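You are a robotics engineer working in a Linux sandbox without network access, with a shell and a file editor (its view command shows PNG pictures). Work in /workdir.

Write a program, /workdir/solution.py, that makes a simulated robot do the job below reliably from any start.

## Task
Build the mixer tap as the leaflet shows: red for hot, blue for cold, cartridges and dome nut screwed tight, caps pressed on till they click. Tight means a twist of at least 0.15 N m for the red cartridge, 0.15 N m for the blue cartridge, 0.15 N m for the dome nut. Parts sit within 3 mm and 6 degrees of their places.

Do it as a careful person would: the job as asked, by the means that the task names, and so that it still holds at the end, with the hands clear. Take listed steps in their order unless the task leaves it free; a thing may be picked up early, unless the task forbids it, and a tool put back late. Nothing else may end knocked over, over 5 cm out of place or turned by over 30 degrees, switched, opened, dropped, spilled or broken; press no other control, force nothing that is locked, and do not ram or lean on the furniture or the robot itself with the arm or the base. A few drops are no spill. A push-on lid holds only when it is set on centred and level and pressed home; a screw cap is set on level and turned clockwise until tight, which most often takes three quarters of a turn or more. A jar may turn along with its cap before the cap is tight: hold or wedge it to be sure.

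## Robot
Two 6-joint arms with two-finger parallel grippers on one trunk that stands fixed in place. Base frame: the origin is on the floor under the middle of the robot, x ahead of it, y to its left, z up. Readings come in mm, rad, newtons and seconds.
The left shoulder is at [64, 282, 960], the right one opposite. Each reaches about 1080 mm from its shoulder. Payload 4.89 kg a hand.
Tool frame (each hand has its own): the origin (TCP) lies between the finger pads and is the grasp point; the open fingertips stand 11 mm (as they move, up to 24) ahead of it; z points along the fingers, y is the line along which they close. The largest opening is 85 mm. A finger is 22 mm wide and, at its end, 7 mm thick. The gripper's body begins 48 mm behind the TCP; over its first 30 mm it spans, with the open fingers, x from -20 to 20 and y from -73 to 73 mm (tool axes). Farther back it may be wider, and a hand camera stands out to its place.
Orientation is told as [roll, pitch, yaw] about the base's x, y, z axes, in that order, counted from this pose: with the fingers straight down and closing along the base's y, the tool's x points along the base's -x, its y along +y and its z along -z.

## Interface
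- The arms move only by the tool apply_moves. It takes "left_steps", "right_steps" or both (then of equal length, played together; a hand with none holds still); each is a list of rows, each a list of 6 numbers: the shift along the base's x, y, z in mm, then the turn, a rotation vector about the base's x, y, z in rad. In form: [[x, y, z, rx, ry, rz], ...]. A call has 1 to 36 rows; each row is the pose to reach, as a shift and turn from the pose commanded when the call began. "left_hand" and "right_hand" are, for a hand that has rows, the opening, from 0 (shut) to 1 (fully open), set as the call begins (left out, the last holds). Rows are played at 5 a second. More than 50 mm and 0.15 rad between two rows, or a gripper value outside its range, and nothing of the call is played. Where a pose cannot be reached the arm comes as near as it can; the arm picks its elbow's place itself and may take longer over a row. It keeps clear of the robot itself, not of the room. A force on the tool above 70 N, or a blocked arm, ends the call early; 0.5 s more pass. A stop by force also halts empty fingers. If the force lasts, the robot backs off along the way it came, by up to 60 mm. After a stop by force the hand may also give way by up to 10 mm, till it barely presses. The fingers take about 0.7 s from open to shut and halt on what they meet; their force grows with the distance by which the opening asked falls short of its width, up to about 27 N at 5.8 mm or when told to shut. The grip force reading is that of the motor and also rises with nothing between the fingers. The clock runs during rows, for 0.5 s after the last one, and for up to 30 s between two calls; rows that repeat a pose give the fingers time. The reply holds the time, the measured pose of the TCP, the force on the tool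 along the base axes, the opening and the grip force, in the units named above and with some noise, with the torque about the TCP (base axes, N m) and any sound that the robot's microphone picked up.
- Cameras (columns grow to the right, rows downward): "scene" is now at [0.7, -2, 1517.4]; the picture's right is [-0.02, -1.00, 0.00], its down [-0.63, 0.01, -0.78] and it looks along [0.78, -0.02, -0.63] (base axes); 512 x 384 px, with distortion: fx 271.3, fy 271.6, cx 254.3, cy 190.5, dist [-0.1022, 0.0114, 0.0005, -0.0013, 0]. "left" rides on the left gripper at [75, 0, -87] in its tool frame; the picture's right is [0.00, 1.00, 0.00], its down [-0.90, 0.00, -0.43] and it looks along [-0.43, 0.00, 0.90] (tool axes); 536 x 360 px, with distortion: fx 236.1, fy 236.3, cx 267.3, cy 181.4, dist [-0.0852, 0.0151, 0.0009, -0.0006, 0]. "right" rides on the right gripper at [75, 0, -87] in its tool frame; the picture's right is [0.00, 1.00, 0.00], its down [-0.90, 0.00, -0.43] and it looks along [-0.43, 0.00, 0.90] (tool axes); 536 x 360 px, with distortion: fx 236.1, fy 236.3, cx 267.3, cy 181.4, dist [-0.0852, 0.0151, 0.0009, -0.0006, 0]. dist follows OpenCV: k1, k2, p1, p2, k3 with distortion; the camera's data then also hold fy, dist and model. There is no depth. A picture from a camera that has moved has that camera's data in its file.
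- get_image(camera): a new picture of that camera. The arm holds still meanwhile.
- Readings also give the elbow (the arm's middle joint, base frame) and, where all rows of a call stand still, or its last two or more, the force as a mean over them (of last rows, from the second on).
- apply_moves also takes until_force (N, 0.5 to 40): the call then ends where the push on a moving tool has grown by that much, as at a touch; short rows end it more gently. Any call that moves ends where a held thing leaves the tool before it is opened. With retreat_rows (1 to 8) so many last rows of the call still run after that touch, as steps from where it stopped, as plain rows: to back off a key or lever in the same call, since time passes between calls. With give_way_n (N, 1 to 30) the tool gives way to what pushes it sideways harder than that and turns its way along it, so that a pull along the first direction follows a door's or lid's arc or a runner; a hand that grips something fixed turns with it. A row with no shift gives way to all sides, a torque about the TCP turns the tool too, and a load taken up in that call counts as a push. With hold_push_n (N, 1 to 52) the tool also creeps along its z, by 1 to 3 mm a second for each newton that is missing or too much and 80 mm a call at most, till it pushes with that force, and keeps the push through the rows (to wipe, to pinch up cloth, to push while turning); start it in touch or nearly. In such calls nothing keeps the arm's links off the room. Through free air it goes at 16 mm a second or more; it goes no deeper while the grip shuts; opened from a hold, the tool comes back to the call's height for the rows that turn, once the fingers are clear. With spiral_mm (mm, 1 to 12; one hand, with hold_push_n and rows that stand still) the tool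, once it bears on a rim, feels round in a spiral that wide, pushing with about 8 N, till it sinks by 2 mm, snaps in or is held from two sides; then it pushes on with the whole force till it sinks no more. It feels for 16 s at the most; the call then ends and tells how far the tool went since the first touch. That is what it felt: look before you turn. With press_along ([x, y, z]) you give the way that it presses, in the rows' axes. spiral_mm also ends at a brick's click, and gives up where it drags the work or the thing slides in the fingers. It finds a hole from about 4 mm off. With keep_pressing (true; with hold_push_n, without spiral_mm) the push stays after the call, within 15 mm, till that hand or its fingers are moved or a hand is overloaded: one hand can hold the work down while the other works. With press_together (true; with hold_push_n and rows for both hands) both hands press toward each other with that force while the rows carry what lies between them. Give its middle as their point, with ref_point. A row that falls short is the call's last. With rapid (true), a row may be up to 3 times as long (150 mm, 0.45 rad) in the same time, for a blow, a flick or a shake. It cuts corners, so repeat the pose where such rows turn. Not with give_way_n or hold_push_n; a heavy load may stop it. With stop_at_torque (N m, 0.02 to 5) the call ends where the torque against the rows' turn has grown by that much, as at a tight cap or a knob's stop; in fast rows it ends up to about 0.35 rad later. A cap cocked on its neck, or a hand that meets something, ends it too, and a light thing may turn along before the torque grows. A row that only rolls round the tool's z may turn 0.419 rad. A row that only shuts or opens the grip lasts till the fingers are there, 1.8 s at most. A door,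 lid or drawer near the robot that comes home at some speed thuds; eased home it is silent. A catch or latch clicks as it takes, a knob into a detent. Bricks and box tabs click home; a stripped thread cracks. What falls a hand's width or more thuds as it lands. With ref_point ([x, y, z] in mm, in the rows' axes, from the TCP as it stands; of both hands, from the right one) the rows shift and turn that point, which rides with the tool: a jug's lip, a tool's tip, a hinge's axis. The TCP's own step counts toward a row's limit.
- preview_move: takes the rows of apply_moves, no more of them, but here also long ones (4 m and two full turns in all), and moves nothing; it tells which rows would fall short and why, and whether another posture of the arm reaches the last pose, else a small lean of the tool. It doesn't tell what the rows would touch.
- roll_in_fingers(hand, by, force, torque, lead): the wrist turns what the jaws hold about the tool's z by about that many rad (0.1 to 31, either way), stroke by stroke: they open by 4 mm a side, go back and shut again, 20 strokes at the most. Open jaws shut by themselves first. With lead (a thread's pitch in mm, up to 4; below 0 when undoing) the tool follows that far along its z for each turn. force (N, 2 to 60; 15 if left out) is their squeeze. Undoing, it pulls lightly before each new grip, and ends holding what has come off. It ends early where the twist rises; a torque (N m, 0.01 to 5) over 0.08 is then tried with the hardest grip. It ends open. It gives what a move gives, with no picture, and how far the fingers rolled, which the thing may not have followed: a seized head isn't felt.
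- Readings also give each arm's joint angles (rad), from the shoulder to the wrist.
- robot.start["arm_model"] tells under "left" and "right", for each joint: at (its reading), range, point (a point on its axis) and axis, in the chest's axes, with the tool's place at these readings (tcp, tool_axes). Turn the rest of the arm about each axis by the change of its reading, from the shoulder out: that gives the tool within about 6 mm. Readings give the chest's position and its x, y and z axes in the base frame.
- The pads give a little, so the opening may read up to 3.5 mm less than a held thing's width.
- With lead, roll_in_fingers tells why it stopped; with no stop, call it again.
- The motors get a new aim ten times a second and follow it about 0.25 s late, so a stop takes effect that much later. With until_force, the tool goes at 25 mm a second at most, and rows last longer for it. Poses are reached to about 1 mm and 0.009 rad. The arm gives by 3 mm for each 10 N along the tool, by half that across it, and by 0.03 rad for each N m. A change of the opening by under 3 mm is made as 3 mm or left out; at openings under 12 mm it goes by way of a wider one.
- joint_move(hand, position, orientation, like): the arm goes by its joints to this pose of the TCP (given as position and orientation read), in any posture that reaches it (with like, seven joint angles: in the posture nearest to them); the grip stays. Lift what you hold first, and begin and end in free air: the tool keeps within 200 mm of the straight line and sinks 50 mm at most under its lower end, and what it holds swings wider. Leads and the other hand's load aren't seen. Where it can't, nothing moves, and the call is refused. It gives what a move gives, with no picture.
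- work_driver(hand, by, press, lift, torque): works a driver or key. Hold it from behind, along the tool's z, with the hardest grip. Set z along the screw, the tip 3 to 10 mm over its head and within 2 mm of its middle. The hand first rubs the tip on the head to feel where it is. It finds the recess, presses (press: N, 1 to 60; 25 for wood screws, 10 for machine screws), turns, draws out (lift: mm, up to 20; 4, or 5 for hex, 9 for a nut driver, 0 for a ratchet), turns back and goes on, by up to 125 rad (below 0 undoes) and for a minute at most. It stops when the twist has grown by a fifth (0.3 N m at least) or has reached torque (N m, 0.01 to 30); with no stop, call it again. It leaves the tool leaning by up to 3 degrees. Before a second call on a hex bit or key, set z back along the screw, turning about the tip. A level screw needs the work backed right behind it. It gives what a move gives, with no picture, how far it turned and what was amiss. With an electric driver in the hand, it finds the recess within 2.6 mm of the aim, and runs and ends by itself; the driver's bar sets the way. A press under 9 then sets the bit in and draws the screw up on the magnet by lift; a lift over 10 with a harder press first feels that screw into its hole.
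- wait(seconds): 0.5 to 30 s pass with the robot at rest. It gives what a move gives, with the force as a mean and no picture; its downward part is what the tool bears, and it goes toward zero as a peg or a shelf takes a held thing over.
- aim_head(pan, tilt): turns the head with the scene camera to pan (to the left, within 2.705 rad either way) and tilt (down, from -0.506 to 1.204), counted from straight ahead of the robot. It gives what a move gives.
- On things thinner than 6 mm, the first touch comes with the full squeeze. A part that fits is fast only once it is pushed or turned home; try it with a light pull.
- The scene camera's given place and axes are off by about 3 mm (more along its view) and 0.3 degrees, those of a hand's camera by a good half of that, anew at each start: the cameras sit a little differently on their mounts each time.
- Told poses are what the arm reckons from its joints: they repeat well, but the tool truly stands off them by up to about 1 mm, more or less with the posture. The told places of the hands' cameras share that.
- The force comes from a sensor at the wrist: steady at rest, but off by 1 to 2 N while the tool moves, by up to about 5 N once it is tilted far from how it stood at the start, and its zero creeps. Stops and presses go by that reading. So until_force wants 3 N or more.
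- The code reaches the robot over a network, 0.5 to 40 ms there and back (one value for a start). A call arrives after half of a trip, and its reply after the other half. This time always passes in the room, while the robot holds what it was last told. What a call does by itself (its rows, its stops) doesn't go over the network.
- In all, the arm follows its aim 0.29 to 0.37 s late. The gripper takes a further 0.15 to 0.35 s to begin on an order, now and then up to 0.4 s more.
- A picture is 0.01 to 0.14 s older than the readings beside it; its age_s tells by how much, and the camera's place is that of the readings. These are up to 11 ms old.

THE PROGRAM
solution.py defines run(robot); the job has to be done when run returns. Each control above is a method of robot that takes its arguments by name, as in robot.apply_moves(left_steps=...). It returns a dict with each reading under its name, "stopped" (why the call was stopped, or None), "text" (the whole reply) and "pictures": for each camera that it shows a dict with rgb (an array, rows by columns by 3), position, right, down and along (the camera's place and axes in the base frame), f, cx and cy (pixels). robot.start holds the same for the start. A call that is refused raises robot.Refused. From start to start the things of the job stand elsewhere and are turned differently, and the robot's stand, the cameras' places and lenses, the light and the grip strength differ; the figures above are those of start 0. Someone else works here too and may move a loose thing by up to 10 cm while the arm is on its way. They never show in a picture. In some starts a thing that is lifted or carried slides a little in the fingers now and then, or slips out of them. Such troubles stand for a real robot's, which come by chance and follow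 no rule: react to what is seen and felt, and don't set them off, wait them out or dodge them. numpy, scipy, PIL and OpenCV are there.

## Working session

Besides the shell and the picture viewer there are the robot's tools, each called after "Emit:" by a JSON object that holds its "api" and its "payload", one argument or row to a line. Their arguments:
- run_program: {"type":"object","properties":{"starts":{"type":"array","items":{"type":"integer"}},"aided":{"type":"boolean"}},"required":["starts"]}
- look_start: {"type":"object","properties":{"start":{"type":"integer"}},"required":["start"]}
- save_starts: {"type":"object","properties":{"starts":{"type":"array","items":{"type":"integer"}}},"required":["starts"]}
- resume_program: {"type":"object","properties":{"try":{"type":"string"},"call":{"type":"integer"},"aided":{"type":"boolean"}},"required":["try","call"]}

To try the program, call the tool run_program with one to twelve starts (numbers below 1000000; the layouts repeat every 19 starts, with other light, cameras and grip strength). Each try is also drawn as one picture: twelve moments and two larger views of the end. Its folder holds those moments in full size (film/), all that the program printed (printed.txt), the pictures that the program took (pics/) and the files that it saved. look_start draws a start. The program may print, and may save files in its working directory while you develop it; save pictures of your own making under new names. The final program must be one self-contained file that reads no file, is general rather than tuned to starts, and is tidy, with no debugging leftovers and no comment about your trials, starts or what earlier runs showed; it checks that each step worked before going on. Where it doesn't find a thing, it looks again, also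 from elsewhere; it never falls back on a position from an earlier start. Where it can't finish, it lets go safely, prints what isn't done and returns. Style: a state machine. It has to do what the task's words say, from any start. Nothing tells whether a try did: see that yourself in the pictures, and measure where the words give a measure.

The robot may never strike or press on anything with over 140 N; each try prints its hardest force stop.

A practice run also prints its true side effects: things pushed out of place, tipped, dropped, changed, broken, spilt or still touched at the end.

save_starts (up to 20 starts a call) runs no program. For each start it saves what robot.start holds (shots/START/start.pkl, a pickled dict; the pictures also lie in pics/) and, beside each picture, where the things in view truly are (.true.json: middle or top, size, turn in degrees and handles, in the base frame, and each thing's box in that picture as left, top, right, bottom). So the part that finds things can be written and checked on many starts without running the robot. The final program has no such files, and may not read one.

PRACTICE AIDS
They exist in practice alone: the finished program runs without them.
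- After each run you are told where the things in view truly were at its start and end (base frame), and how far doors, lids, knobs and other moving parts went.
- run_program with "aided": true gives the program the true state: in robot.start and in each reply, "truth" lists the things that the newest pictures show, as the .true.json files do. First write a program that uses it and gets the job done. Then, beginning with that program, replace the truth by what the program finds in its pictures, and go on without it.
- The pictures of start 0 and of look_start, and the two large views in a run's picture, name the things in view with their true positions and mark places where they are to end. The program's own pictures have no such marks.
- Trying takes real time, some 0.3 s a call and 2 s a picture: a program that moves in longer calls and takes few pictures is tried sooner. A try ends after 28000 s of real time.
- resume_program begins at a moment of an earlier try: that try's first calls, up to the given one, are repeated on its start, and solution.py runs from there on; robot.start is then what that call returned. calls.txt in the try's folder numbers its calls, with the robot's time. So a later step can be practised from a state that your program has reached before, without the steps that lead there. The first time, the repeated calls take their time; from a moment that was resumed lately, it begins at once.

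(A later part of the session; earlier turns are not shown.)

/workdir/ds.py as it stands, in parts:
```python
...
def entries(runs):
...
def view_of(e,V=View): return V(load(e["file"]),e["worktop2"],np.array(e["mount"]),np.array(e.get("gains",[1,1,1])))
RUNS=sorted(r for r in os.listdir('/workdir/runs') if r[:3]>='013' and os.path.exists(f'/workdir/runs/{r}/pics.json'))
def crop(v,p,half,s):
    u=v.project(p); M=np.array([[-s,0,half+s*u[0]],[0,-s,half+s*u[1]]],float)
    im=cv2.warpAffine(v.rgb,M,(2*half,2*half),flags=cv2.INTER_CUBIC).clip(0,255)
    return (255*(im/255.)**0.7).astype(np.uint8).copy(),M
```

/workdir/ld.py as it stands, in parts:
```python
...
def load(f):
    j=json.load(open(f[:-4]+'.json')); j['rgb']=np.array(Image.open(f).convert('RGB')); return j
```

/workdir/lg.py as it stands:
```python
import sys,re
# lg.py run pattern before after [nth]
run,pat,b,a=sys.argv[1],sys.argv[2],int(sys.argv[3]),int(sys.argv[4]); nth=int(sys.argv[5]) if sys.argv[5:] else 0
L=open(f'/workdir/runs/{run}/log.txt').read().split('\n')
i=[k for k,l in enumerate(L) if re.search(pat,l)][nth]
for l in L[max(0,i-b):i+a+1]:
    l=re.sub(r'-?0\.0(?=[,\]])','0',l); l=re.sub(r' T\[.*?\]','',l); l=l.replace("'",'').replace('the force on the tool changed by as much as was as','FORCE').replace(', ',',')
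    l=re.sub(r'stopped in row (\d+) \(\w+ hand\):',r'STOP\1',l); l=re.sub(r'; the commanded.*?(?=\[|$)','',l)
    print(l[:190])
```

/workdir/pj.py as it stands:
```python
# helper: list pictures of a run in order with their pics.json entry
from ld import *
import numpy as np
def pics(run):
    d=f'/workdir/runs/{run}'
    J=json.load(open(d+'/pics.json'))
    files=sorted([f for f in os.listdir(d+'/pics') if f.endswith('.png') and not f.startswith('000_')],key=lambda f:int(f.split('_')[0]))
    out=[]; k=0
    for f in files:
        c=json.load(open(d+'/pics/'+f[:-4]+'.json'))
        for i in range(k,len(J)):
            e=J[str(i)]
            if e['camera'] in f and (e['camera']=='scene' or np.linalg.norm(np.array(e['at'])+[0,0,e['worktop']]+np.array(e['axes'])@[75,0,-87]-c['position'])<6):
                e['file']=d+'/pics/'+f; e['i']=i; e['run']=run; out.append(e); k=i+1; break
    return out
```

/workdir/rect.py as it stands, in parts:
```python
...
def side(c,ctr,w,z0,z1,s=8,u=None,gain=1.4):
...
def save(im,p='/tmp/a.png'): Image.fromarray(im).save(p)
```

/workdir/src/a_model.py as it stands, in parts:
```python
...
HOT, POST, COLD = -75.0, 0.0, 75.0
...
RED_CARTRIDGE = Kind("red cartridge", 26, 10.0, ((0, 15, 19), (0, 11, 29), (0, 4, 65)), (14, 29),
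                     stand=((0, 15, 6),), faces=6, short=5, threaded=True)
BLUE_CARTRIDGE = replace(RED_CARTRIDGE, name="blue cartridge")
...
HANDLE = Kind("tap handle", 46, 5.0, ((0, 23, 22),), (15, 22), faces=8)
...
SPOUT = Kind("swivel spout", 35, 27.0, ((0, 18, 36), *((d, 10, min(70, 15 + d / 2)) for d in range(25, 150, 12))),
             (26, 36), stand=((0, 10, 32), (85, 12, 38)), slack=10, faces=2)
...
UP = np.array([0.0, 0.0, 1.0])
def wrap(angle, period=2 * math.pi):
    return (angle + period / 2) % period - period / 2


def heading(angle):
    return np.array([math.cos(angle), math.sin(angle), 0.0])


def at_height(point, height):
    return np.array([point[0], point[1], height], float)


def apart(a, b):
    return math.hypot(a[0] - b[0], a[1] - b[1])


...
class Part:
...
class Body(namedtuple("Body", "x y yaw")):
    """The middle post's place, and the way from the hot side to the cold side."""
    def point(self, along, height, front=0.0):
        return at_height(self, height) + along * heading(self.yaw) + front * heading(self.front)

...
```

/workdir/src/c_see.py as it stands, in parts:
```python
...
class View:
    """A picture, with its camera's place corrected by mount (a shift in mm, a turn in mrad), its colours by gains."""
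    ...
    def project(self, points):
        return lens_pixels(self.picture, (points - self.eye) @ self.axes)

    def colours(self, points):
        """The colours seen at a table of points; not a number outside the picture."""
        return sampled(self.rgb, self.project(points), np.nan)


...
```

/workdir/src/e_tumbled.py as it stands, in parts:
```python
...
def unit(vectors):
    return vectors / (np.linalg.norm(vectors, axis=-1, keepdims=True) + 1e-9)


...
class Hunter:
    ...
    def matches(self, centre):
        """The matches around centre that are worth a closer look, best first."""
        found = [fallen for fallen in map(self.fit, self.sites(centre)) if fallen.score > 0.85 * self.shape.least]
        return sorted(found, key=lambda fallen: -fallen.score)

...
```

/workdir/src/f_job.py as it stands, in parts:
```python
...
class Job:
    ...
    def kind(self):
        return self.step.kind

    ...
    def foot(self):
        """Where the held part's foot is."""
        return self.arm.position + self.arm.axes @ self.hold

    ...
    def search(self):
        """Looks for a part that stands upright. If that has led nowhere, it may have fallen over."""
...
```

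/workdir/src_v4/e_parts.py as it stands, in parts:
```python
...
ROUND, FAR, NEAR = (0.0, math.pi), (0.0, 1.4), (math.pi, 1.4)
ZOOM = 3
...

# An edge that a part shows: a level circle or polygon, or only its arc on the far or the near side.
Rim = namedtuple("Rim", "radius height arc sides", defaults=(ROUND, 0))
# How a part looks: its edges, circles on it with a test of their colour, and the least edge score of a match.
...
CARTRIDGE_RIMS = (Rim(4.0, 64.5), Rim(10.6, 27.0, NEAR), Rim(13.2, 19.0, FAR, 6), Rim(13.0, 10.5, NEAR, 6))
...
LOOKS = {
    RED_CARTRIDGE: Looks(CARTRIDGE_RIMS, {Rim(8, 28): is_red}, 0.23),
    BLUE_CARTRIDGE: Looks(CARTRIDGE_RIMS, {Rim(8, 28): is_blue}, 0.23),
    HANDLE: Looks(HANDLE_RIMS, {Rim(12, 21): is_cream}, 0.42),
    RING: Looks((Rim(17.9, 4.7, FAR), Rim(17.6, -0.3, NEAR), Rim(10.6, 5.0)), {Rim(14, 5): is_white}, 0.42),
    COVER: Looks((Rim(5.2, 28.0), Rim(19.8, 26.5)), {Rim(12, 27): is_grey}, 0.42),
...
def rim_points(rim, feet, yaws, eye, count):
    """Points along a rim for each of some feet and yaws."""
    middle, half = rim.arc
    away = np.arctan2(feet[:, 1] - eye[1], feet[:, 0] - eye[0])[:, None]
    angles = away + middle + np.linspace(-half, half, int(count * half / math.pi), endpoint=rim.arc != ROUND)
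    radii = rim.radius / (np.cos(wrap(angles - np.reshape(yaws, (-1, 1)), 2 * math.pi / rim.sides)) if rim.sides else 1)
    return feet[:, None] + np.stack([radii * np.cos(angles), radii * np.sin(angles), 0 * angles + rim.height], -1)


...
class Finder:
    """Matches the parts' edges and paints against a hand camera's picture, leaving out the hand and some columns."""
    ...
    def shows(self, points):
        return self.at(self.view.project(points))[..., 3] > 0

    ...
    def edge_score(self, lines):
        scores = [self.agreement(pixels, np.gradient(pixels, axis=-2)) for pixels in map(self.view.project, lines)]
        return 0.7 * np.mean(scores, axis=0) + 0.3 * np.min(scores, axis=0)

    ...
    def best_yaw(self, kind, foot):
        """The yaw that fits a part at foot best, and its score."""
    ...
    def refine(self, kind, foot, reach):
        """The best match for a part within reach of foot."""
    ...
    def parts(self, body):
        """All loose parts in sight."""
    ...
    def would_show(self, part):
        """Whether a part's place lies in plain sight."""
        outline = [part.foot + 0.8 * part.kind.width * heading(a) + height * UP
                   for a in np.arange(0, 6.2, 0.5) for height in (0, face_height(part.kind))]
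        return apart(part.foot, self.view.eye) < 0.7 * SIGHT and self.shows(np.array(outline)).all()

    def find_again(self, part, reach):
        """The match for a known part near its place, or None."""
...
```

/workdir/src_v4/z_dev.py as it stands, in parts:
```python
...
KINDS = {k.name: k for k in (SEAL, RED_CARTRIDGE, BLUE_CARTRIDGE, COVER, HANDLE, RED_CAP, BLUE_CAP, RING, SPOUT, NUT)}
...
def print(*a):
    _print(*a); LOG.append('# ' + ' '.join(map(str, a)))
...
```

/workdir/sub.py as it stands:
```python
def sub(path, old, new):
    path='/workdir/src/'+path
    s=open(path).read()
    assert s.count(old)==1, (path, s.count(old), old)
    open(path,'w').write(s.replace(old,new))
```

View /workdir/pics/t.png

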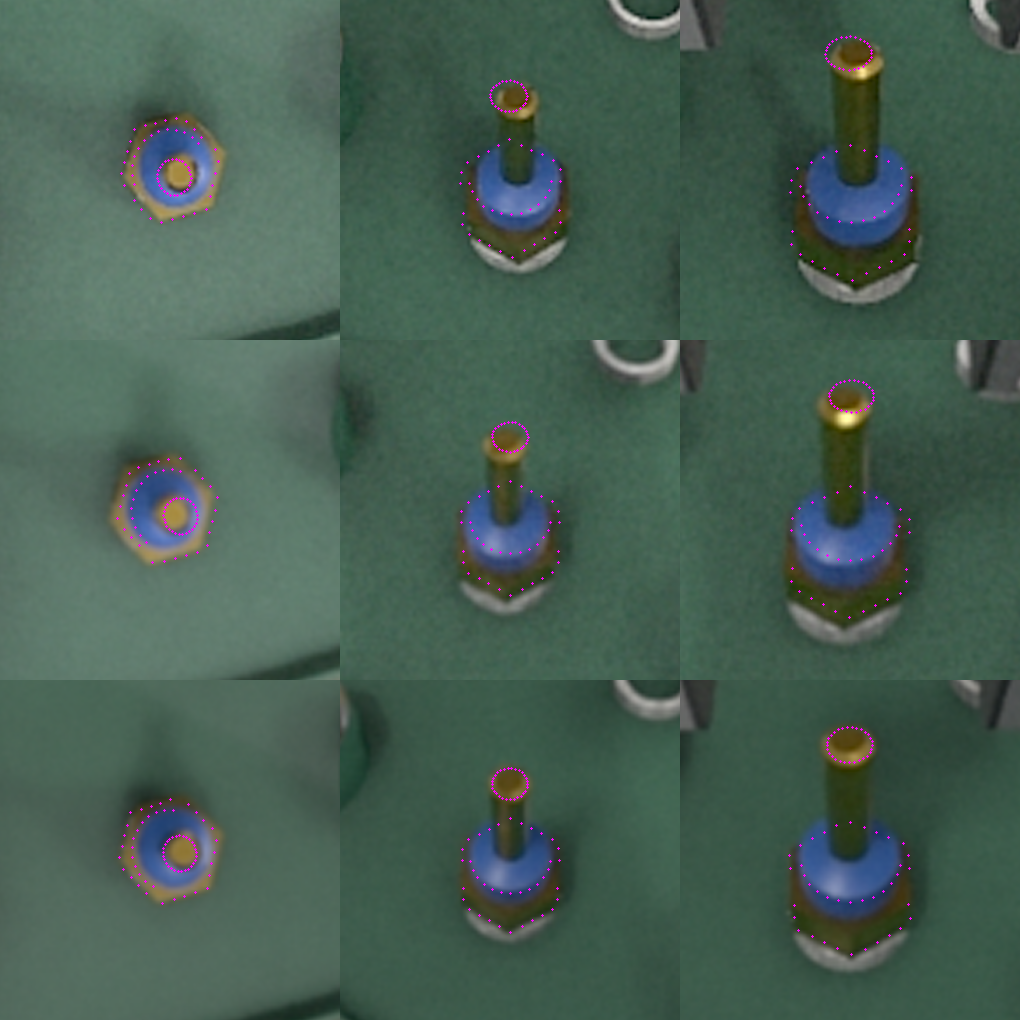

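```bash
cd /workdir && python lg.py 028_start73 "== choose 7" 0 36; python - <<'E'
import re,glob,collections,numpy as np
S=collections.defaultdict(list)
for f in sorted(glob.glob('/workdir/runs/02[1568]*/log.txt')):
    k=None
    for l in open(f):
        m=re.match(r'== approach \d+ (.*)',l)
        if m: k=m.group(1)
        m=re.search(r'yaw .* tilt (-?\d+) foot .* (0\.\d+)$',l)
        if m: S[k].append((float(m.group(2)),int(m.group(1))))
for k,v in S.items():
    s=np.array(sorted(v)); print(k,len(v),'lowest',[(a,int(b)) for a,b in s[:7].tolist()],'median',np.median(s[:,0]))
E
```

```text
== choose 7 tap handle
== sight 7 tap handle
281 t641.5 l 5r [-71.8,-84.8,0.6,-0.1,-0.2,-0.5]  > [750.8,-73.2,1016.8] [0.004,-0.246,-0.839] F[0.1,-0.2,-0.4] w14.8  
282 pic #55 
== approach 7 tap handle
283 t643.4 l 6r [70.8,189.6,-0.2,0,0,0] {left_hand: 0.73} > [822.0,116.4,1016.3] [0.002,-0.248,-0.803] F[-0.1,0,0.1] w62.4  
284 pic #56 
285 t646.7 l 8r [-2.8,-4.7,0,0,0,0.8]  > [819.0,111.7,1016.9] [0.002,-0.246,-0.057] F[0.6,0.8,-0.4] w62.4  
286 t651.5 l 21r [0,-0.1,-96.1,0,0,0] {until_force: 6} > [818.8,111.6,920.1] [0.002,-0.244,-0.048] F[0.3,0.6,-0.2] w62.4  
287 pic #57 
288 t652.8 l 2r [-0.4,0.3,-3.3,0,0,-0.1]  > [818.6,111.5,917.2] [0.002,-0.244,-0.105] F[0.9,0.2,0.4] w62.4  
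   left yaw 6.18 tilt 14 foot [825.2 111.1   4. ] 0.50
== grip 7 tap handle
289 t655.0 l 8r [0,0.1,-25.7,0,0,0] {until_force: 6} > [818.7,111.6,891.3] [0.002,-0.244,-0.105] F[0.7,0.5,0.4] w62.4  
290 t656.9 l 1r [0,0,0,0,0,0] {left_hand: 0.0} > [818.6,111.6,891.6] [0.002,-0.244,-0.105] F[1.3,0.3,0.3] w45.9  
291 t658.5 l 5r [0,0,12.0,0,0,0] {until_force: 8} > [818.6,111.6,903.3] [0.003,-0.244,-0.105] F[0.4,0,-1.3] w45.9  
== carry 7 tap handle
292 t660.6 l 7r [-0.1,-0.2,113.0,0,0,0]  > [818.7,111.3,1016.4] [0.002,-0.239,-0.103] F[0.7,0.7,-1.0] w45.1  
293 t662.6 l 7r [-9.3,-245.5,0,0,0,-0.7]  > [809.0,-134.4,1016.3] [0,-0.246,-0.836] F[0.6,0.5,-0.2] w45.1  
294 pic #58 
== lower 7 tap handle
295 t663.7 l 2r [0.1,0.1,0,0,0,0]  > [809.1,-134.2,1016.6] [0,-0.246,-0.834] F[0.3,0.8,-0.3] w45.1  
296 t671.4 l 35r [0.8,-0.4,-52.2,0,0,0] {until_force: 5} > [810.3,-133.4,965.8] [0.002,-0.244,-0.843] F[-0.1,3.9,2.8] w45.1  
297 t672.7 l 5r [0.1,0,-5.6,0,0,0] {until_force: 5} > [810.3,-133.3,965.8] [0.002,-0.244,-0.843] F[0.5,1.0,1.0] w45.1 STOP4 FORCEked; the c 
== seat 7 tap handle
   [0.1 1.1 0.2]
== release 7 tap handle
298 t674.0 l 1r [0,0,0,0,0,0] {left_hand: 0.73} > [810.2,-134.4,966.0] [0.002,-0.244,-0.843] F[0.3,0,0.4] w62.4  
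299 t675.4 l 4r [-1.1,-0.6,50.6,0,0,0]  > [809.0,-135.0,1016.5] [-0.003,-0.241,-0.841] F[0.1,0.2,0] w62.4  
== check 7 tap handle
300 t676.9 l 3r [-54.4,55.6,-0.1,0,0,0]  > [754.3,-79.1,1016.2] [0.002,-0.244,-0.841] F[0.5,0.1,0.3] w62.4  
301 pic #59 
302 t678.6 l 4r [63.0,-61.0,0.1,0,-0.1,0.3] {left_hand: 0.18} > [817.2,-140,1016.0] [-0.004,-0.316,-0.52] F[0,0.7,-0.1] w15.1  
303 t680.4 l 6r [0.1,-0.1,-20.1,0,0,0] {until_force: 5} > [818.1,-140,996.5] [-0.004,-0.316,-0.52] F[0.1,0.3,0.5] w15.1  
304 t684.0 l 22r [0,0,-20.2,0,0,0] {until_force: 4} > [817.9,-140,986.2] [-0.004,-0.316,-0.52] F[0.4,0.6,1.3] w15.1 STOP15 FORCEked; the  
305 t685.2 l 3r [0,0,30.2,0,0,0]  > [817.7,-140,1016.0] [0.003,-0.311,-0.524] F[0.5,0,-0.2] w15.1  
   gauge 0.0
rubber seal 70 lowest [(0.38, 0), (0.38, 0), (0.4, 0), (0.4, 0), (0.4, 0), (0.42, 0), (0.42, 0)] median 0.48
red cartridge 37 lowest [(0.26, 10), (0.29, 5), (0.29, 10), (0.29, 10), (0.31, 5), (0.31, 5), (0.32, 5)] median 0.36
blue cartridge 36 lowest [(0.17, 14), (0.21, 14), (0.21, 14), (0.22, 5), (0.22, 10), (0.22, 14), (0.23, 5)] median 0.26
chrome cover 70 lowest [(0.55, 18), (0.6, 0), (0.6, 18), (0.61, 0), (0.61, 0), (0.61, 0), (0.61, 0)] median 0.65
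tap handle 68 lowest [(0.46, 10), (0.46, 14), (0.46, 14), (0.46, 18), (0.47, 14), (0.47, 14), (0.48, 14)] median 0.57
blue handle cap 35 lowest [(0.38, 0), (0.4, 0), (0.4, 0), (0.42, 5), (0.43, 0), (0.43, 0), (0.43, 0)] median 0.46
glide ring 68 lowest [(0.57, 0), (0.6, 0), (0.6, 10), (0.62, 0), (0.62, 0), (0.62, 0), (0.62, 0)] median 0.65
dome nut 36 lowest [(0.37, 5), (0.38, 0), (0.38, 0), (0.38, 5), (0.38, 10), (0.39, 0), (0.39, 0)] median 0.42
red handle cap 34 lowest [(0.43, 10), (0.48, 0), (0.5, 5), (0.51, 0), (0.51, 0), (0.51, 5), (0.52, 0)] median 0.54
swivel spout 27 lowest [(0.29, 18), (0.32, 10), (0.33, 0), (0.35, 0), (0.35, 0), (0.36, 10), (0.36, 14)] median 0.42
```

```bash
cd /workdir && export OMP_NUM_THREADS=1 OPENBLAS_NUM_THREADS=1; cat > t_s1.py <<'E'
from ds import *
exec(src('e'))
E=entries(['028_start75']); cal=[e for e in E if e['camera']=='right'][-1]
body=Body(*cal['body'])
tiles=[]
hub=np.array([837.,-298,4])-66*heading(math.radians(89))
for n in (433,435,437,440,442,444,461,463):
    v=View(load(f'runs/027_start75/pics/{n}_right.png'),cal['worktop2'],np.array(cal['mount']),np.array([e for e in E if e['camera']=='right' and e['done']>0][0]['gains']))
    F=Finder(v,45 if n in(433,) else 0)
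    t=F.refine(SPOUT,hub,3)
    ground=np.median(F.ground(SPOUT,t.foot[None]),axis=1,keepdims=True)
    sh=[float(test(F.colours(rim,t.foot[None]),ground).mean()) for rim,test in LOOKS[SPOUT].paints.items()]
    print(n,v.eye.round(),t.foot.round(1),round(t.score,2),'yaw',np.round(F.best_yaw(SPOUT,t.foot),2),'paint',sh,F.would_show(t),[(p.foot.round().tolist(),round(p.score,2)) for p in F.parts(body) if p.kind is SPOUT])
    im,M=crop(v,hub+30*UP+50*heading(1.55),200,1.6)
    tiles.append(im)
Image.fromarray(np.vstack([np.hstack(tiles[:4]),np.hstack(tiles[4:])])).save('pics/t.png')
E
python t_s1.py
```

```text
433 [ 736. -362.  229.] [ 835.4 -362.8    4. ] 0.4 yaw [1.56 0.36] paint [0.5833333333333334] True []
435 [ 790. -363.  287.] [ 835.6 -363.2    4. ] 0.4 yaw [1.55 0.35] paint [1.0] True [([836.0, -363.0, 4.0], np.float64(0.4))]
437 [ 841. -136.  229.] [ 831.6 -368.2    4. ] 0.0 yaw [0. 0.] paint [1.0] False []
440 [ 736. -357.  229.] [ 835.8 -363.     4. ] 0.41 yaw [1.46 0.29] paint [0.5833333333333334] True []
442 [ 791. -363.  288.] [ 835.8 -363.6    4. ] 0.4 yaw [1.54 0.42] paint [1.0] True [([836.0, -363.0, 4.0], np.float64(0.41))]
444 [ 737. -281.  288.] [ 836.4 -362.6    4. ] 0.4 yaw [1.55 0.27] paint [0.9166666666666666] True [([836.0, -363.0, 4.0], np.float64(0.4))]
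461 [ 769. -177.  288.] [ 837.  -362.6    4. ] 0.49 yaw [1.56 0.33] paint [1.0] False [([837.0, -363.0, 4.0], np.float64(0.39))]
463 [ 768. -318.  288.] [ 836.2 -363.     4. ] 0.53 yaw [1.54 0.35] paint [1.0] True [([836.0, -363.0, 4.0], np.float64(0.53))]
```

View /workdir/pics/t.png

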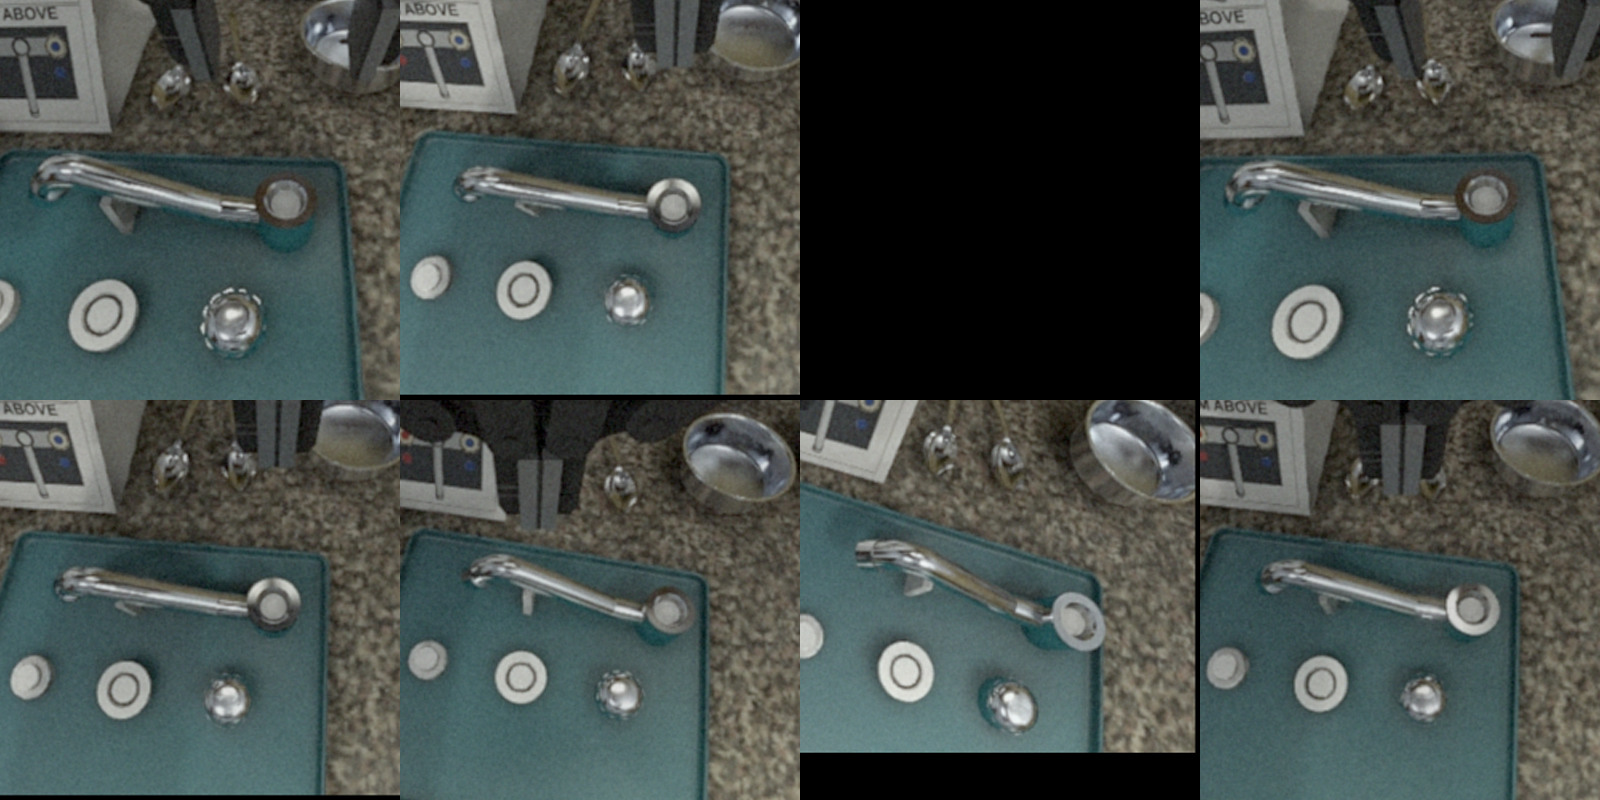

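```bash
cd /workdir && export OMP_NUM_THREADS=1 OPENBLAS_NUM_THREADS=1; cat >> t_s1.py <<'E'
for n in (433,440):
    v=View(load(f'runs/027_start75/pics/{n}_right.png'),cal['worktop2'],np.array(cal['mount']),np.array([e for e in E if e['camera']=='right' and e['done']>0][0]['gains']))
    F=Finder(v,45); print([(p.kind.name,p.foot.round().tolist(),round(p.score,2)) for p in F.parts(body)], F.find_again(Part(SPOUT,np.array([836.,-363,4]),1.55),3))
E
python t_s1.py | tail -2; cat > t_h1.py <<'E'
from ds import *
exec(src('e'))
for r in sys.argv[1:]:
  E=entries([r]); tiles=[]
  for e in E:
    if e['done']<6 or e['done']==6 and e['state']!='check': continue
    b=Body(*e['body']); v=view_of(e); F=Finder(v,e['w']); o=[]
    for pl in (HOT,COLD):
        foot=b.point(pl,78)
        if F.shows(np.array([foot+22*UP+25*heading(a) for a in range(6)])).all() and (pl==HOT or e['done']>7 or e['done']==7 and e['state']=='check'):
            p=F.refine(HANDLE,foot,2); o.append(f"{math.degrees(wrap(p.yaw-b.yaw,math.pi/4)):5.1f} s{p.score:.2f} d{apart(p.foot,foot):.1f}")
            if pl==COLD: tiles.append(crop(v,foot+15*UP,100,2)[0])
        else: o.append(' '*16)
    print(e['i'],e['done'],e['state'].ljust(8),*o,sep=' | ')
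E
python t_h1.py 028_start73
```

```text
[('glide ring', [777.0, -267.0, 12.0], np.float64(0.67)), ('dome nut', [847.0, -363.0, 4.0], np.float64(0.57)), ('dome nut', [776.0, -334.0, 4.0], np.float64(0.26))] Part(kind=Kind(name='swivel spout', width=35, grip=27.0, columns=((0, 18, 36), (25, 10, 27.5), (37, 10, 33.5), (49, 10, 39.5), (61, 10, 45.5), (73, 10, 51.5), (85, 10, 57.5), (97, 10, 63.5), (109, 10, 69.5), (121, 10, 70), (133, 10, 70), (145, 10, 70)), gauge=(26, 36), rest=4.0, stand=((0, 10, 32), (85, 12, 38)), slack=10, faces=2, squeeze=0.0, short=0.0, thin=False, threaded=False), foot=array([ 835.4, -362.8,    4. ]), yaw=np.float64(1.562069680534925), score=np.float64(0.39960757616637227))
[('glide ring', [777.0, -267.0, 12.0], np.float64(0.66)), ('dome nut', [847.0, -363.0, 4.0], np.float64(0.58)), ('dome nut', [777.0, -336.0, 4.0], np.float64(0.26))] Part(kind=Kind(name='swivel spout', width=35, grip=27.0, columns=((0, 18, 36), (25, 10, 27.5), (37, 10, 33.5), (49, 10, 39.5), (61, 10, 45.5), (73, 10, 51.5), (85, 10, 57.5), (97, 10, 63.5), (109, 10, 69.5), (121, 10, 70), (133, 10, 70), (145, 10, 70)), gauge=(26, 36), rest=4.0, stand=((0, 10, 32), (85, 12, 38)), slack=10, faces=2, squeeze=0.0, short=0.0, thin=False, threaded=False), foot=array([ 835.8, -363. ,    4. ]), yaw=np.float64(1.457349925415265), score=np.float64(0.40485615674839337))
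54 | 6 | check    |  -1.0 s0.34 d0.7 |                 
55 | 7 | sight    |  -6.0 s0.24 d2.3 |                 
56 | 7 | approach |                  |                 
57 | 7 | approach |                  |                 
58 | 7 | carry    |                  |                 
59 | 7 | check    |   1.1 s0.25 d0.8 |  -1.9 s0.22 d0.4
60 | 8 | sight    |                  |   7.1 s0.30 d2.0
61 | 8 | approach |                  |                 
62 | 8 | approach |                  |                 
63 | 8 | carry    |                  |   8.1 s0.33 d1.0
64 | 8 | check    |                  |  -4.9 s0.22 d0.9
65 | 9 | sight    |   1.1 s0.22 d2.9 |                 
66 | 9 | approach |                  |                 
67 | 9 | approach |                  |                 
68 | 9 | carry    |   4.1 s0.21 d0.3 |                 
69 | 9 | check    |   0.1 s0.20 d2.7 |   8.1 s0.27 d0.4
70 | 10 | sight    |                  |   8.1 s0.24 d1.0
71 | 10 | approach |                  |                 
72 | 10 | approach |                  |                 
73 | 10 | carry    |                  |   8.1 s0.24 d1.1
74 | 10 | check    |                  | -21.9 s0.16 d2.1
75 | 11 | sight    |                  |  11.1 s0.16 d2.5
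76 | 11 | approach |                  |                 
77 | 11 | approach |                  |                 
78 | 11 | carry    |  16.2 s0.08 d3.5 |  10.2 s0.25 d0.8
79 | 11 | check    |                  |   8.2 s0.27 d1.0
80 | 11 | align    |                  |   8.2 s0.30 d0.6
81 | 12 | sight    | -13.8 s0.19 d3.8 |  11.2 s0.26 d0.6
82 | 12 | approach |                  |  10.1 s0.18 d3.5
83 | 12 | approach |                  |                 
84 | 12 | carry    | -14.9 s0.18 d3.5 |  10.1 s0.26 d0.4
85 | 12 | check    |                  |  12.1 s0.27 d0.4
86 | 13 | sight    |                  |   9.1 s0.28 d0.6
87 | 13 | approach |                  |                 
88 | 13 | approach |                  |                 
89 | 13 | carry    |                  |   8.1 s0.29 d0.4
90 | 13 | check    |                  |   8.1 s0.28 d0.6
91 | 13 | align    |                  |   8.0 s0.30 d0.4
```

```bash
cd /workdir && export OMP_NUM_THREADS=1 OPENBLAS_NUM_THREADS=1; rm -rf src_v5; cp -r src src_v5; cat sub.py; python - <<'E'
from sub import sub
sub('e_parts.py','''# An edge that a part shows: a level circle or polygon, or only its arc on the far or the near side.
Rim = namedtuple("Rim", "radius height arc sides", defaults=(ROUND, 0))''','''# An edge that a part shows: a level circle or polygon, or only its arc on the far or the near side. From the ends of
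# a far arc the edge may run down the part's flanks.
Rim = namedtuple("Rim", "radius height arc sides flanks", defaults=(ROUND, 0, 0))''')
sub('e_parts.py','''    angles = away + middle + np.linspace(-half, half, int(count * half / math.pi), endpoint=rim.arc != ROUND)
    radii = rim.radius / (np.cos(wrap(angles - np.reshape(yaws, (-1, 1)), 2 * math.pi / rim.sides)) if rim.sides else 1)
    return feet[:, None] + np.stack([radii * np.cos(angles), radii * np.sin(angles), 0 * angles + rim.height], -1)
''','''    shares = np.linspace(-1, 1, int(count * half / math.pi), endpoint=rim.arc != ROUND) * (2 if rim.flanks else 1)
    angles, heights = away + middle + half * shares.clip(-1, 1), rim.height - rim.flanks * (abs(shares) - 1).clip(0)
    radii = rim.radius / (np.cos(wrap(angles - np.reshape(yaws, (-1, 1)), 2 * math.pi / rim.sides)) if rim.sides else 1)
    return feet[:, None] + np.stack([radii * np.cos(angles), radii * np.sin(angles), 0 * angles + heights], -1)
''')
E
cat > t_cart.py <<'E'
from ds import *
exec(src('e'))
import re
def collect():
    D=[]
    for r in [r for r in RUNS if r[:3] in('016','021','025','026','028')]:
        E=entries([r])
        g={e['camera']:e.get('gains',[1,1,1]) for e in E if e['done']>0}
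        for k,done in ((RED_CARTRIDGE,2),(BLUE_CARTRIDGE,3)):
            A=[e for e in E if e['done']==done and e['state']=='approach'][:2]
            if len(A)<2 or A[1]['i']!=A[0]['i']+1: continue
            L=[x for x in A[0]['loose'] if x[0]==k.name]
            if not L: continue
            foot=np.array(L[0][1]); S=[e for e in E if e['state']=='survey' and apart(e['at'],foot)<150][:1]
            for t,e in zip(('above','close','survey'),A+S):
                e['gains']=g.get(e['camera'],[1,1,1])
                D.append(dict(t=t,e=e,k=k.name,foot=foot,yaw=L[0][2],run=r))
    return D
def finder(d):
    v=view_of(d['e']); F=Finder(v,d['e']['w'])
    return F
if __name__=='__main__':
    D=collect(); print(len(D)); pickle.dump(D,open('cart.pkl','wb'))
E
python t_cart.py
```

```text
def sub(path, old, new):
    path='/workdir/src/'+path
    s=open(path).read()
    assert s.count(old)==1, (path, s.count(old), old)
    open(path,'w').write(s.replace(old,new))
258
```

```bash
cd /workdir && export OMP_NUM_THREADS=1 OPENBLAS_NUM_THREADS=1; cat > t_cart2.py <<'E'
from t_cart import *
from multiprocessing import Pool
class Crop(Finder):
    def __init__(s,d):
        F=finder(d); s.view=F.view; s.bright=F.bright; s.view.rgb=np.uint8(s.view.rgb.clip(0,255))
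        px=F.view.project(np.array([d['foot']+30*heading(a)+h*UP for a in range(7) for h in (0,70)]))*ZOOM
        s.o=px.min(0).clip(0).astype(int); hi=px.max(0).astype(int)
        s.slopes=F.slopes[s.o[1]:hi[1],s.o[0]:hi[0]].copy()
    def at(s,pixels):
        column,row=np.moveaxis((pixels*ZOOM+ZOOM/2).astype(int)-s.o,-1,0)
        return s.slopes[row.clip(0,s.slopes.shape[0]-1),column.clip(0,s.slopes.shape[1]-1)]
D=pickle.load(open('cart.pkl','rb'))
for d in D: d['F']=Crop(d); d['kind']=KINDS[d['k']]
def setrims(rims):
    for k in (RED_CARTRIDGE,BLUE_CARTRIDGE): LOOKS[k]=LOOKS[k]._replace(rims=rims)
def best(i):
    d=D[i]; F=d['F']; ms=F.matches(d['kind'],d['foot'],10,0.05,0.3)
    if not ms: return None
    m=ms[0]; sec=max([x.score for x in ms if apart(x.foot,m.foot)>2.5],default=0)
    return m.foot,m.yaw,m.score,sec
def report(rims):
    setrims(rims)
    with Pool(2) as P: R=P.map(best,range(len(D)))
    for d,r in zip(D,R): d['r']=r
    for k in ('red cartridge','blue cartridge'):
        for t in ('survey','above','close'):
            A=[d for d in D if d['k']==k and d['t']==t and d['r']]
            s=np.array([d['r'][2] for d in A]); mg=np.array([d['r'][2]-d['r'][3] for d in A]); y=np.abs(np.degrees(wrap(np.array([d['r'][1] for d in A]),math.pi/3)))
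            dev=[]
            if t=='close':
                for d in A:
                    o=[x for x in D if x['run']==d['run'] and x['k']==k and x['t']=='above'][0]
                    if o['r']: dev.append(apart(o['r'][0],d['r'][0]))
            print(k[:4],t.ljust(6),len(A),'score',np.sort(s)[:4].round(2),np.median(s).round(2),'margin',np.sort(mg)[:4].round(2),'yaw',np.sort(y)[-4:].round(),*(('dev',np.sort(dev)[-4:].round(1),np.median(dev).round(1)) if dev else ()))
if __name__=='__main__':
    report(CARTRIDGE_RIMS)
    H=(0.0,math.pi/2)
    report((Rim(4.0,64,H,flanks=30),Rim(10.6,27.5,H,flanks=7),Rim(10.6,19,NEAR),Rim(13.0,10.5,NEAR,6)))
    report((Rim(4.0,64,H,flanks=30),Rim(10.6,27.5,H,flanks=7),Rim(10.6,19,NEAR),Rim(13.0,10.5,NEAR,6),Rim(13.2,19,FAR,6)))
E
time python t_cart2.py
```

```text
red  survey 43 score [0.31 0.32 0.33 0.33] 0.37 margin [0.31 0.32 0.33 0.33] yaw [4. 4. 4. 4.]
red  above  43 score [0.34 0.34 0.35 0.35] 0.39 margin [0.25 0.29 0.34 0.34] yaw [2. 3. 3. 4.]
red  close  43 score [0.25 0.29 0.29 0.3 ] 0.37 margin [0.2  0.23 0.25 0.26] yaw [ 3.  3.  3. 23.] dev [1.  1.3 1.3 1.4] 0.4
blue survey 43 score [0.31 0.34 0.34 0.34] 0.39 margin [0.31 0.34 0.34 0.34] yaw [3. 3. 3. 3.]
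blue above  43 score [0.24 0.25 0.26 0.26] 0.29 margin [0.17 0.2  0.21 0.24] yaw [21. 24. 25. 27.]
blue close  43 score [0.15 0.16 0.19 0.22] 0.26 margin [0.07 0.14 0.14 0.14] yaw [24. 25. 25. 26.] dev [2.2 5.5 5.6 6.9] 1.0
red  survey 43 score [0.33 0.34 0.34 0.35] 0.38 margin [0.33 0.34 0.34 0.35] yaw [4. 4. 5. 5.]
red  above  43 score [0.33 0.34 0.35 0.35] 0.4 margin [0.33 0.34 0.35 0.35] yaw [3. 3. 3. 4.]
red  close  43 score [0.3  0.32 0.34 0.35] 0.4 margin [0.3  0.32 0.34 0.35] yaw [3. 3. 4. 4.] dev [1.1 1.3 1.3 1.6] 0.4
blue survey 43 score [0.28 0.29 0.3  0.31] 0.36 margin [0.28 0.29 0.3  0.31] yaw [ 5.  5.  8. 30.]
blue above  43 score [0.34 0.38 0.39 0.39] 0.41 margin [0.34 0.38 0.39 0.39] yaw [3. 3. 3. 4.]
blue close  43 score [0.36 0.37 0.37 0.39] 0.43 margin [0.36 0.37 0.37 0.39] yaw [3. 3. 3. 3.] dev [0.9 1.1 1.2 1.2] 0.6
red  survey 43 score [0.32 0.33 0.33 0.33] 0.37 margin [0.32 0.33 0.33 0.33] yaw [3. 4. 4. 4.]
red  above  43 score [0.31 0.31 0.32 0.32] 0.37 margin [0.31 0.31 0.32 0.32] yaw [3. 3. 4. 5.]
red  close  43 score [0.23 0.24 0.28 0.28] 0.35 margin [0.23 0.24 0.28 0.28] yaw [2. 3. 3. 3.] dev [1.  1.1 1.1 4.6] 0.4
blue survey 43 score [0.28 0.29 0.32 0.33] 0.38 margin [0.28 0.29 0.32 0.33] yaw [2. 3. 3. 3.]
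blue above  43 score [0.25 0.25 0.27 0.27] 0.3 margin [0.25 0.25 0.27 0.27] yaw [24. 26. 29. 29.]
blue close  43 score [0.23 0.23 0.24 0.25] 0.28 margin [0.14 0.14 0.16 0.23] yaw [29. 29. 29. 29.] dev [1.3 1.3 1.3 1.4] 0.7
real	0m36.296s
user	0m36.143s
sys	0m3.385s
```

```bash
cd /workdir && export OMP_NUM_THREADS=1 OPENBLAS_NUM_THREADS=1; cat > t_cart3.py <<'E'
from t_cart2 import *
H=(0.0,math.pi/2)
def mk(p): return (Rim(p[0],p[1],H,flanks=p[2]),Rim(p[3],p[4],H,flanks=p[5]),Rim(p[6],p[7],NEAR),Rim(p[8],p[9],NEAR,6))
p=[4,64,30,10.6,27.5,7,10.6,19,13,10.5]
report(CARTRIDGE_RIMS); old=[d['r'] for d in D]
report(mk(p))
def along(d,v):
    s=unit(at_height(d['foot']-d['F'].view.eye,0)); return v@s
for t in ('above','close'):
    print(t,'new-old along sight (red)',np.median([along(d,d['r'][0]-o[0]) for d,o in zip(D,old) if d['t']==t and d['k'][0]=='r']).round(2))
    print(t,'minus survey',np.median([along(d,d['r'][0]-x['r'][0]) for d in D if d['t']==t for x in D if x['t']=='survey' and x['run']==d['run'] and x['k']==d['k'] and x['e']['camera']==d['e']['camera']]).round(2))
# each rim's own score as its radius and height change, at the fitted places
rims=mk(p)
for i,rim in enumerate(rims):
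    print(rim)
    for dh in (-2,-1,-.5,0,.5,1,2):
        row=[]
        for dr in (-.8,-.4,0,.4,.8):
            r=rim._replace(radius=rim.radius+dr,height=rim.height+dh)
            sc={t:[] for t in('survey','above','close')}
            for d in D: sc[d['t']].append(d['F'].edge_score([rim_points(r,d['r'][0][None],0.0,d['F'].view.eye,48)])[0])
            row.append('/'.join(f"{np.mean(v)*100:2.0f}" for v in sc.values()))
        print('  ',dh,row)
E
python t_cart3.py | tail -37
```

```text
blue close  43 score [0.36 0.37 0.37 0.39] 0.43 margin [0.36 0.37 0.37 0.39] yaw [3. 3. 3. 3.] dev [0.9 1.1 1.2 1.2] 0.6
above new-old along sight (red) 0.55
above minus survey -0.28
close new-old along sight (red) 0.27
close minus survey -0.52
Rim(radius=4, height=64, arc=(0.0, 1.5707963267948966), sides=0, flanks=30)
   -2 ['34/29/19', '35/32/27', '35/33/32', '34/31/33', '31/29/31']
   -1 ['34/32/27', '35/34/34', '35/35/37', '34/33/37', '31/30/34']
   -0.5 ['34/33/31', '35/35/36', '35/35/38', '34/33/37', '30/30/34']
   0 ['34/34/34', '35/35/37', '35/35/39', '34/32/37', '30/30/34']
   0.5 ['33/33/36', '35/34/37', '35/34/38', '33/32/36', '29/29/33']
   1 ['33/33/35', '34/34/36', '35/33/36', '33/31/35', '29/28/31']
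   2 ['32/31/31', '34/31/33', '34/31/34', '32/28/31', '27/24/25']
Rim(radius=10.6, height=27.5, arc=(0.0, 1.5707963267948966), sides=0, flanks=7)
   -2 ['29/26/22', '34/33/31', '36/38/36', '36/41/38', '34/40/36']
   -1 ['30/27/24', '34/35/33', '36/39/38', '35/41/39', '33/40/37']
   -0.5 ['29/27/24', '34/35/34', '35/39/39', '35/41/40', '33/39/36']
   0 ['30/28/25', '34/35/34', '35/39/39', '35/40/40', '33/39/36']
   0.5 ['30/29/26', '33/35/35', '35/39/39', '34/39/39', '32/38/35']
   1 ['30/29/27', '33/35/35', '34/38/39', '34/39/39', '31/37/35']
   2 ['29/29/27', '33/34/34', '34/37/38', '33/37/36', '30/35/32']
Rim(radius=10.6, height=19, arc=(3.141592653589793, 1.4), sides=0, flanks=0)
   -2 ['49/45/41', '49/45/41', '46/43/38', '43/39/32', '38/35/27']
   -1 ['50/46/42', '50/47/44', '48/45/43', '44/42/37', '39/37/30']
   -0.5 ['50/47/42', '51/47/45', '49/47/45', '45/43/40', '40/38/33']
   0 ['51/47/41', '51/48/46', '50/48/47', '46/45/43', '40/40/35']
   0.5 ['51/47/40', '52/49/45', '50/48/47', '47/46/45', '41/41/37']
   1 ['51/48/38', '52/49/44', '51/49/48', '47/47/46', '42/43/40']
   2 ['51/48/36', '52/50/42', '52/50/46', '49/49/48', '43/45/44']
Rim(radius=13, height=10.5, arc=(3.141592653589793, 1.4), sides=6, flanks=0)
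   -2 ['38/45/44', '40/48/49', '40/47/48', '37/41/41', '31/29/29']
   -1 ['38/42/38', '40/48/48', '41/49/51', '38/45/48', '33/37/39']
   -0.5 ['37/41/33', '40/47/45', '41/49/51', '39/47/50', '34/40/43']
   0 ['37/38/29', '39/46/42', '41/49/50', '39/48/51', '35/43/46']
   0.5 ['36/36/25', '39/44/38', '40/49/48', '39/49/51', '35/45/48']
   1 ['36/34/22', '38/42/33', '40/48/45', '39/49/50', '36/47/50']
   2 ['35/31/19', '37/38/25', '39/45/35', '39/49/45', '36/48/49']
```

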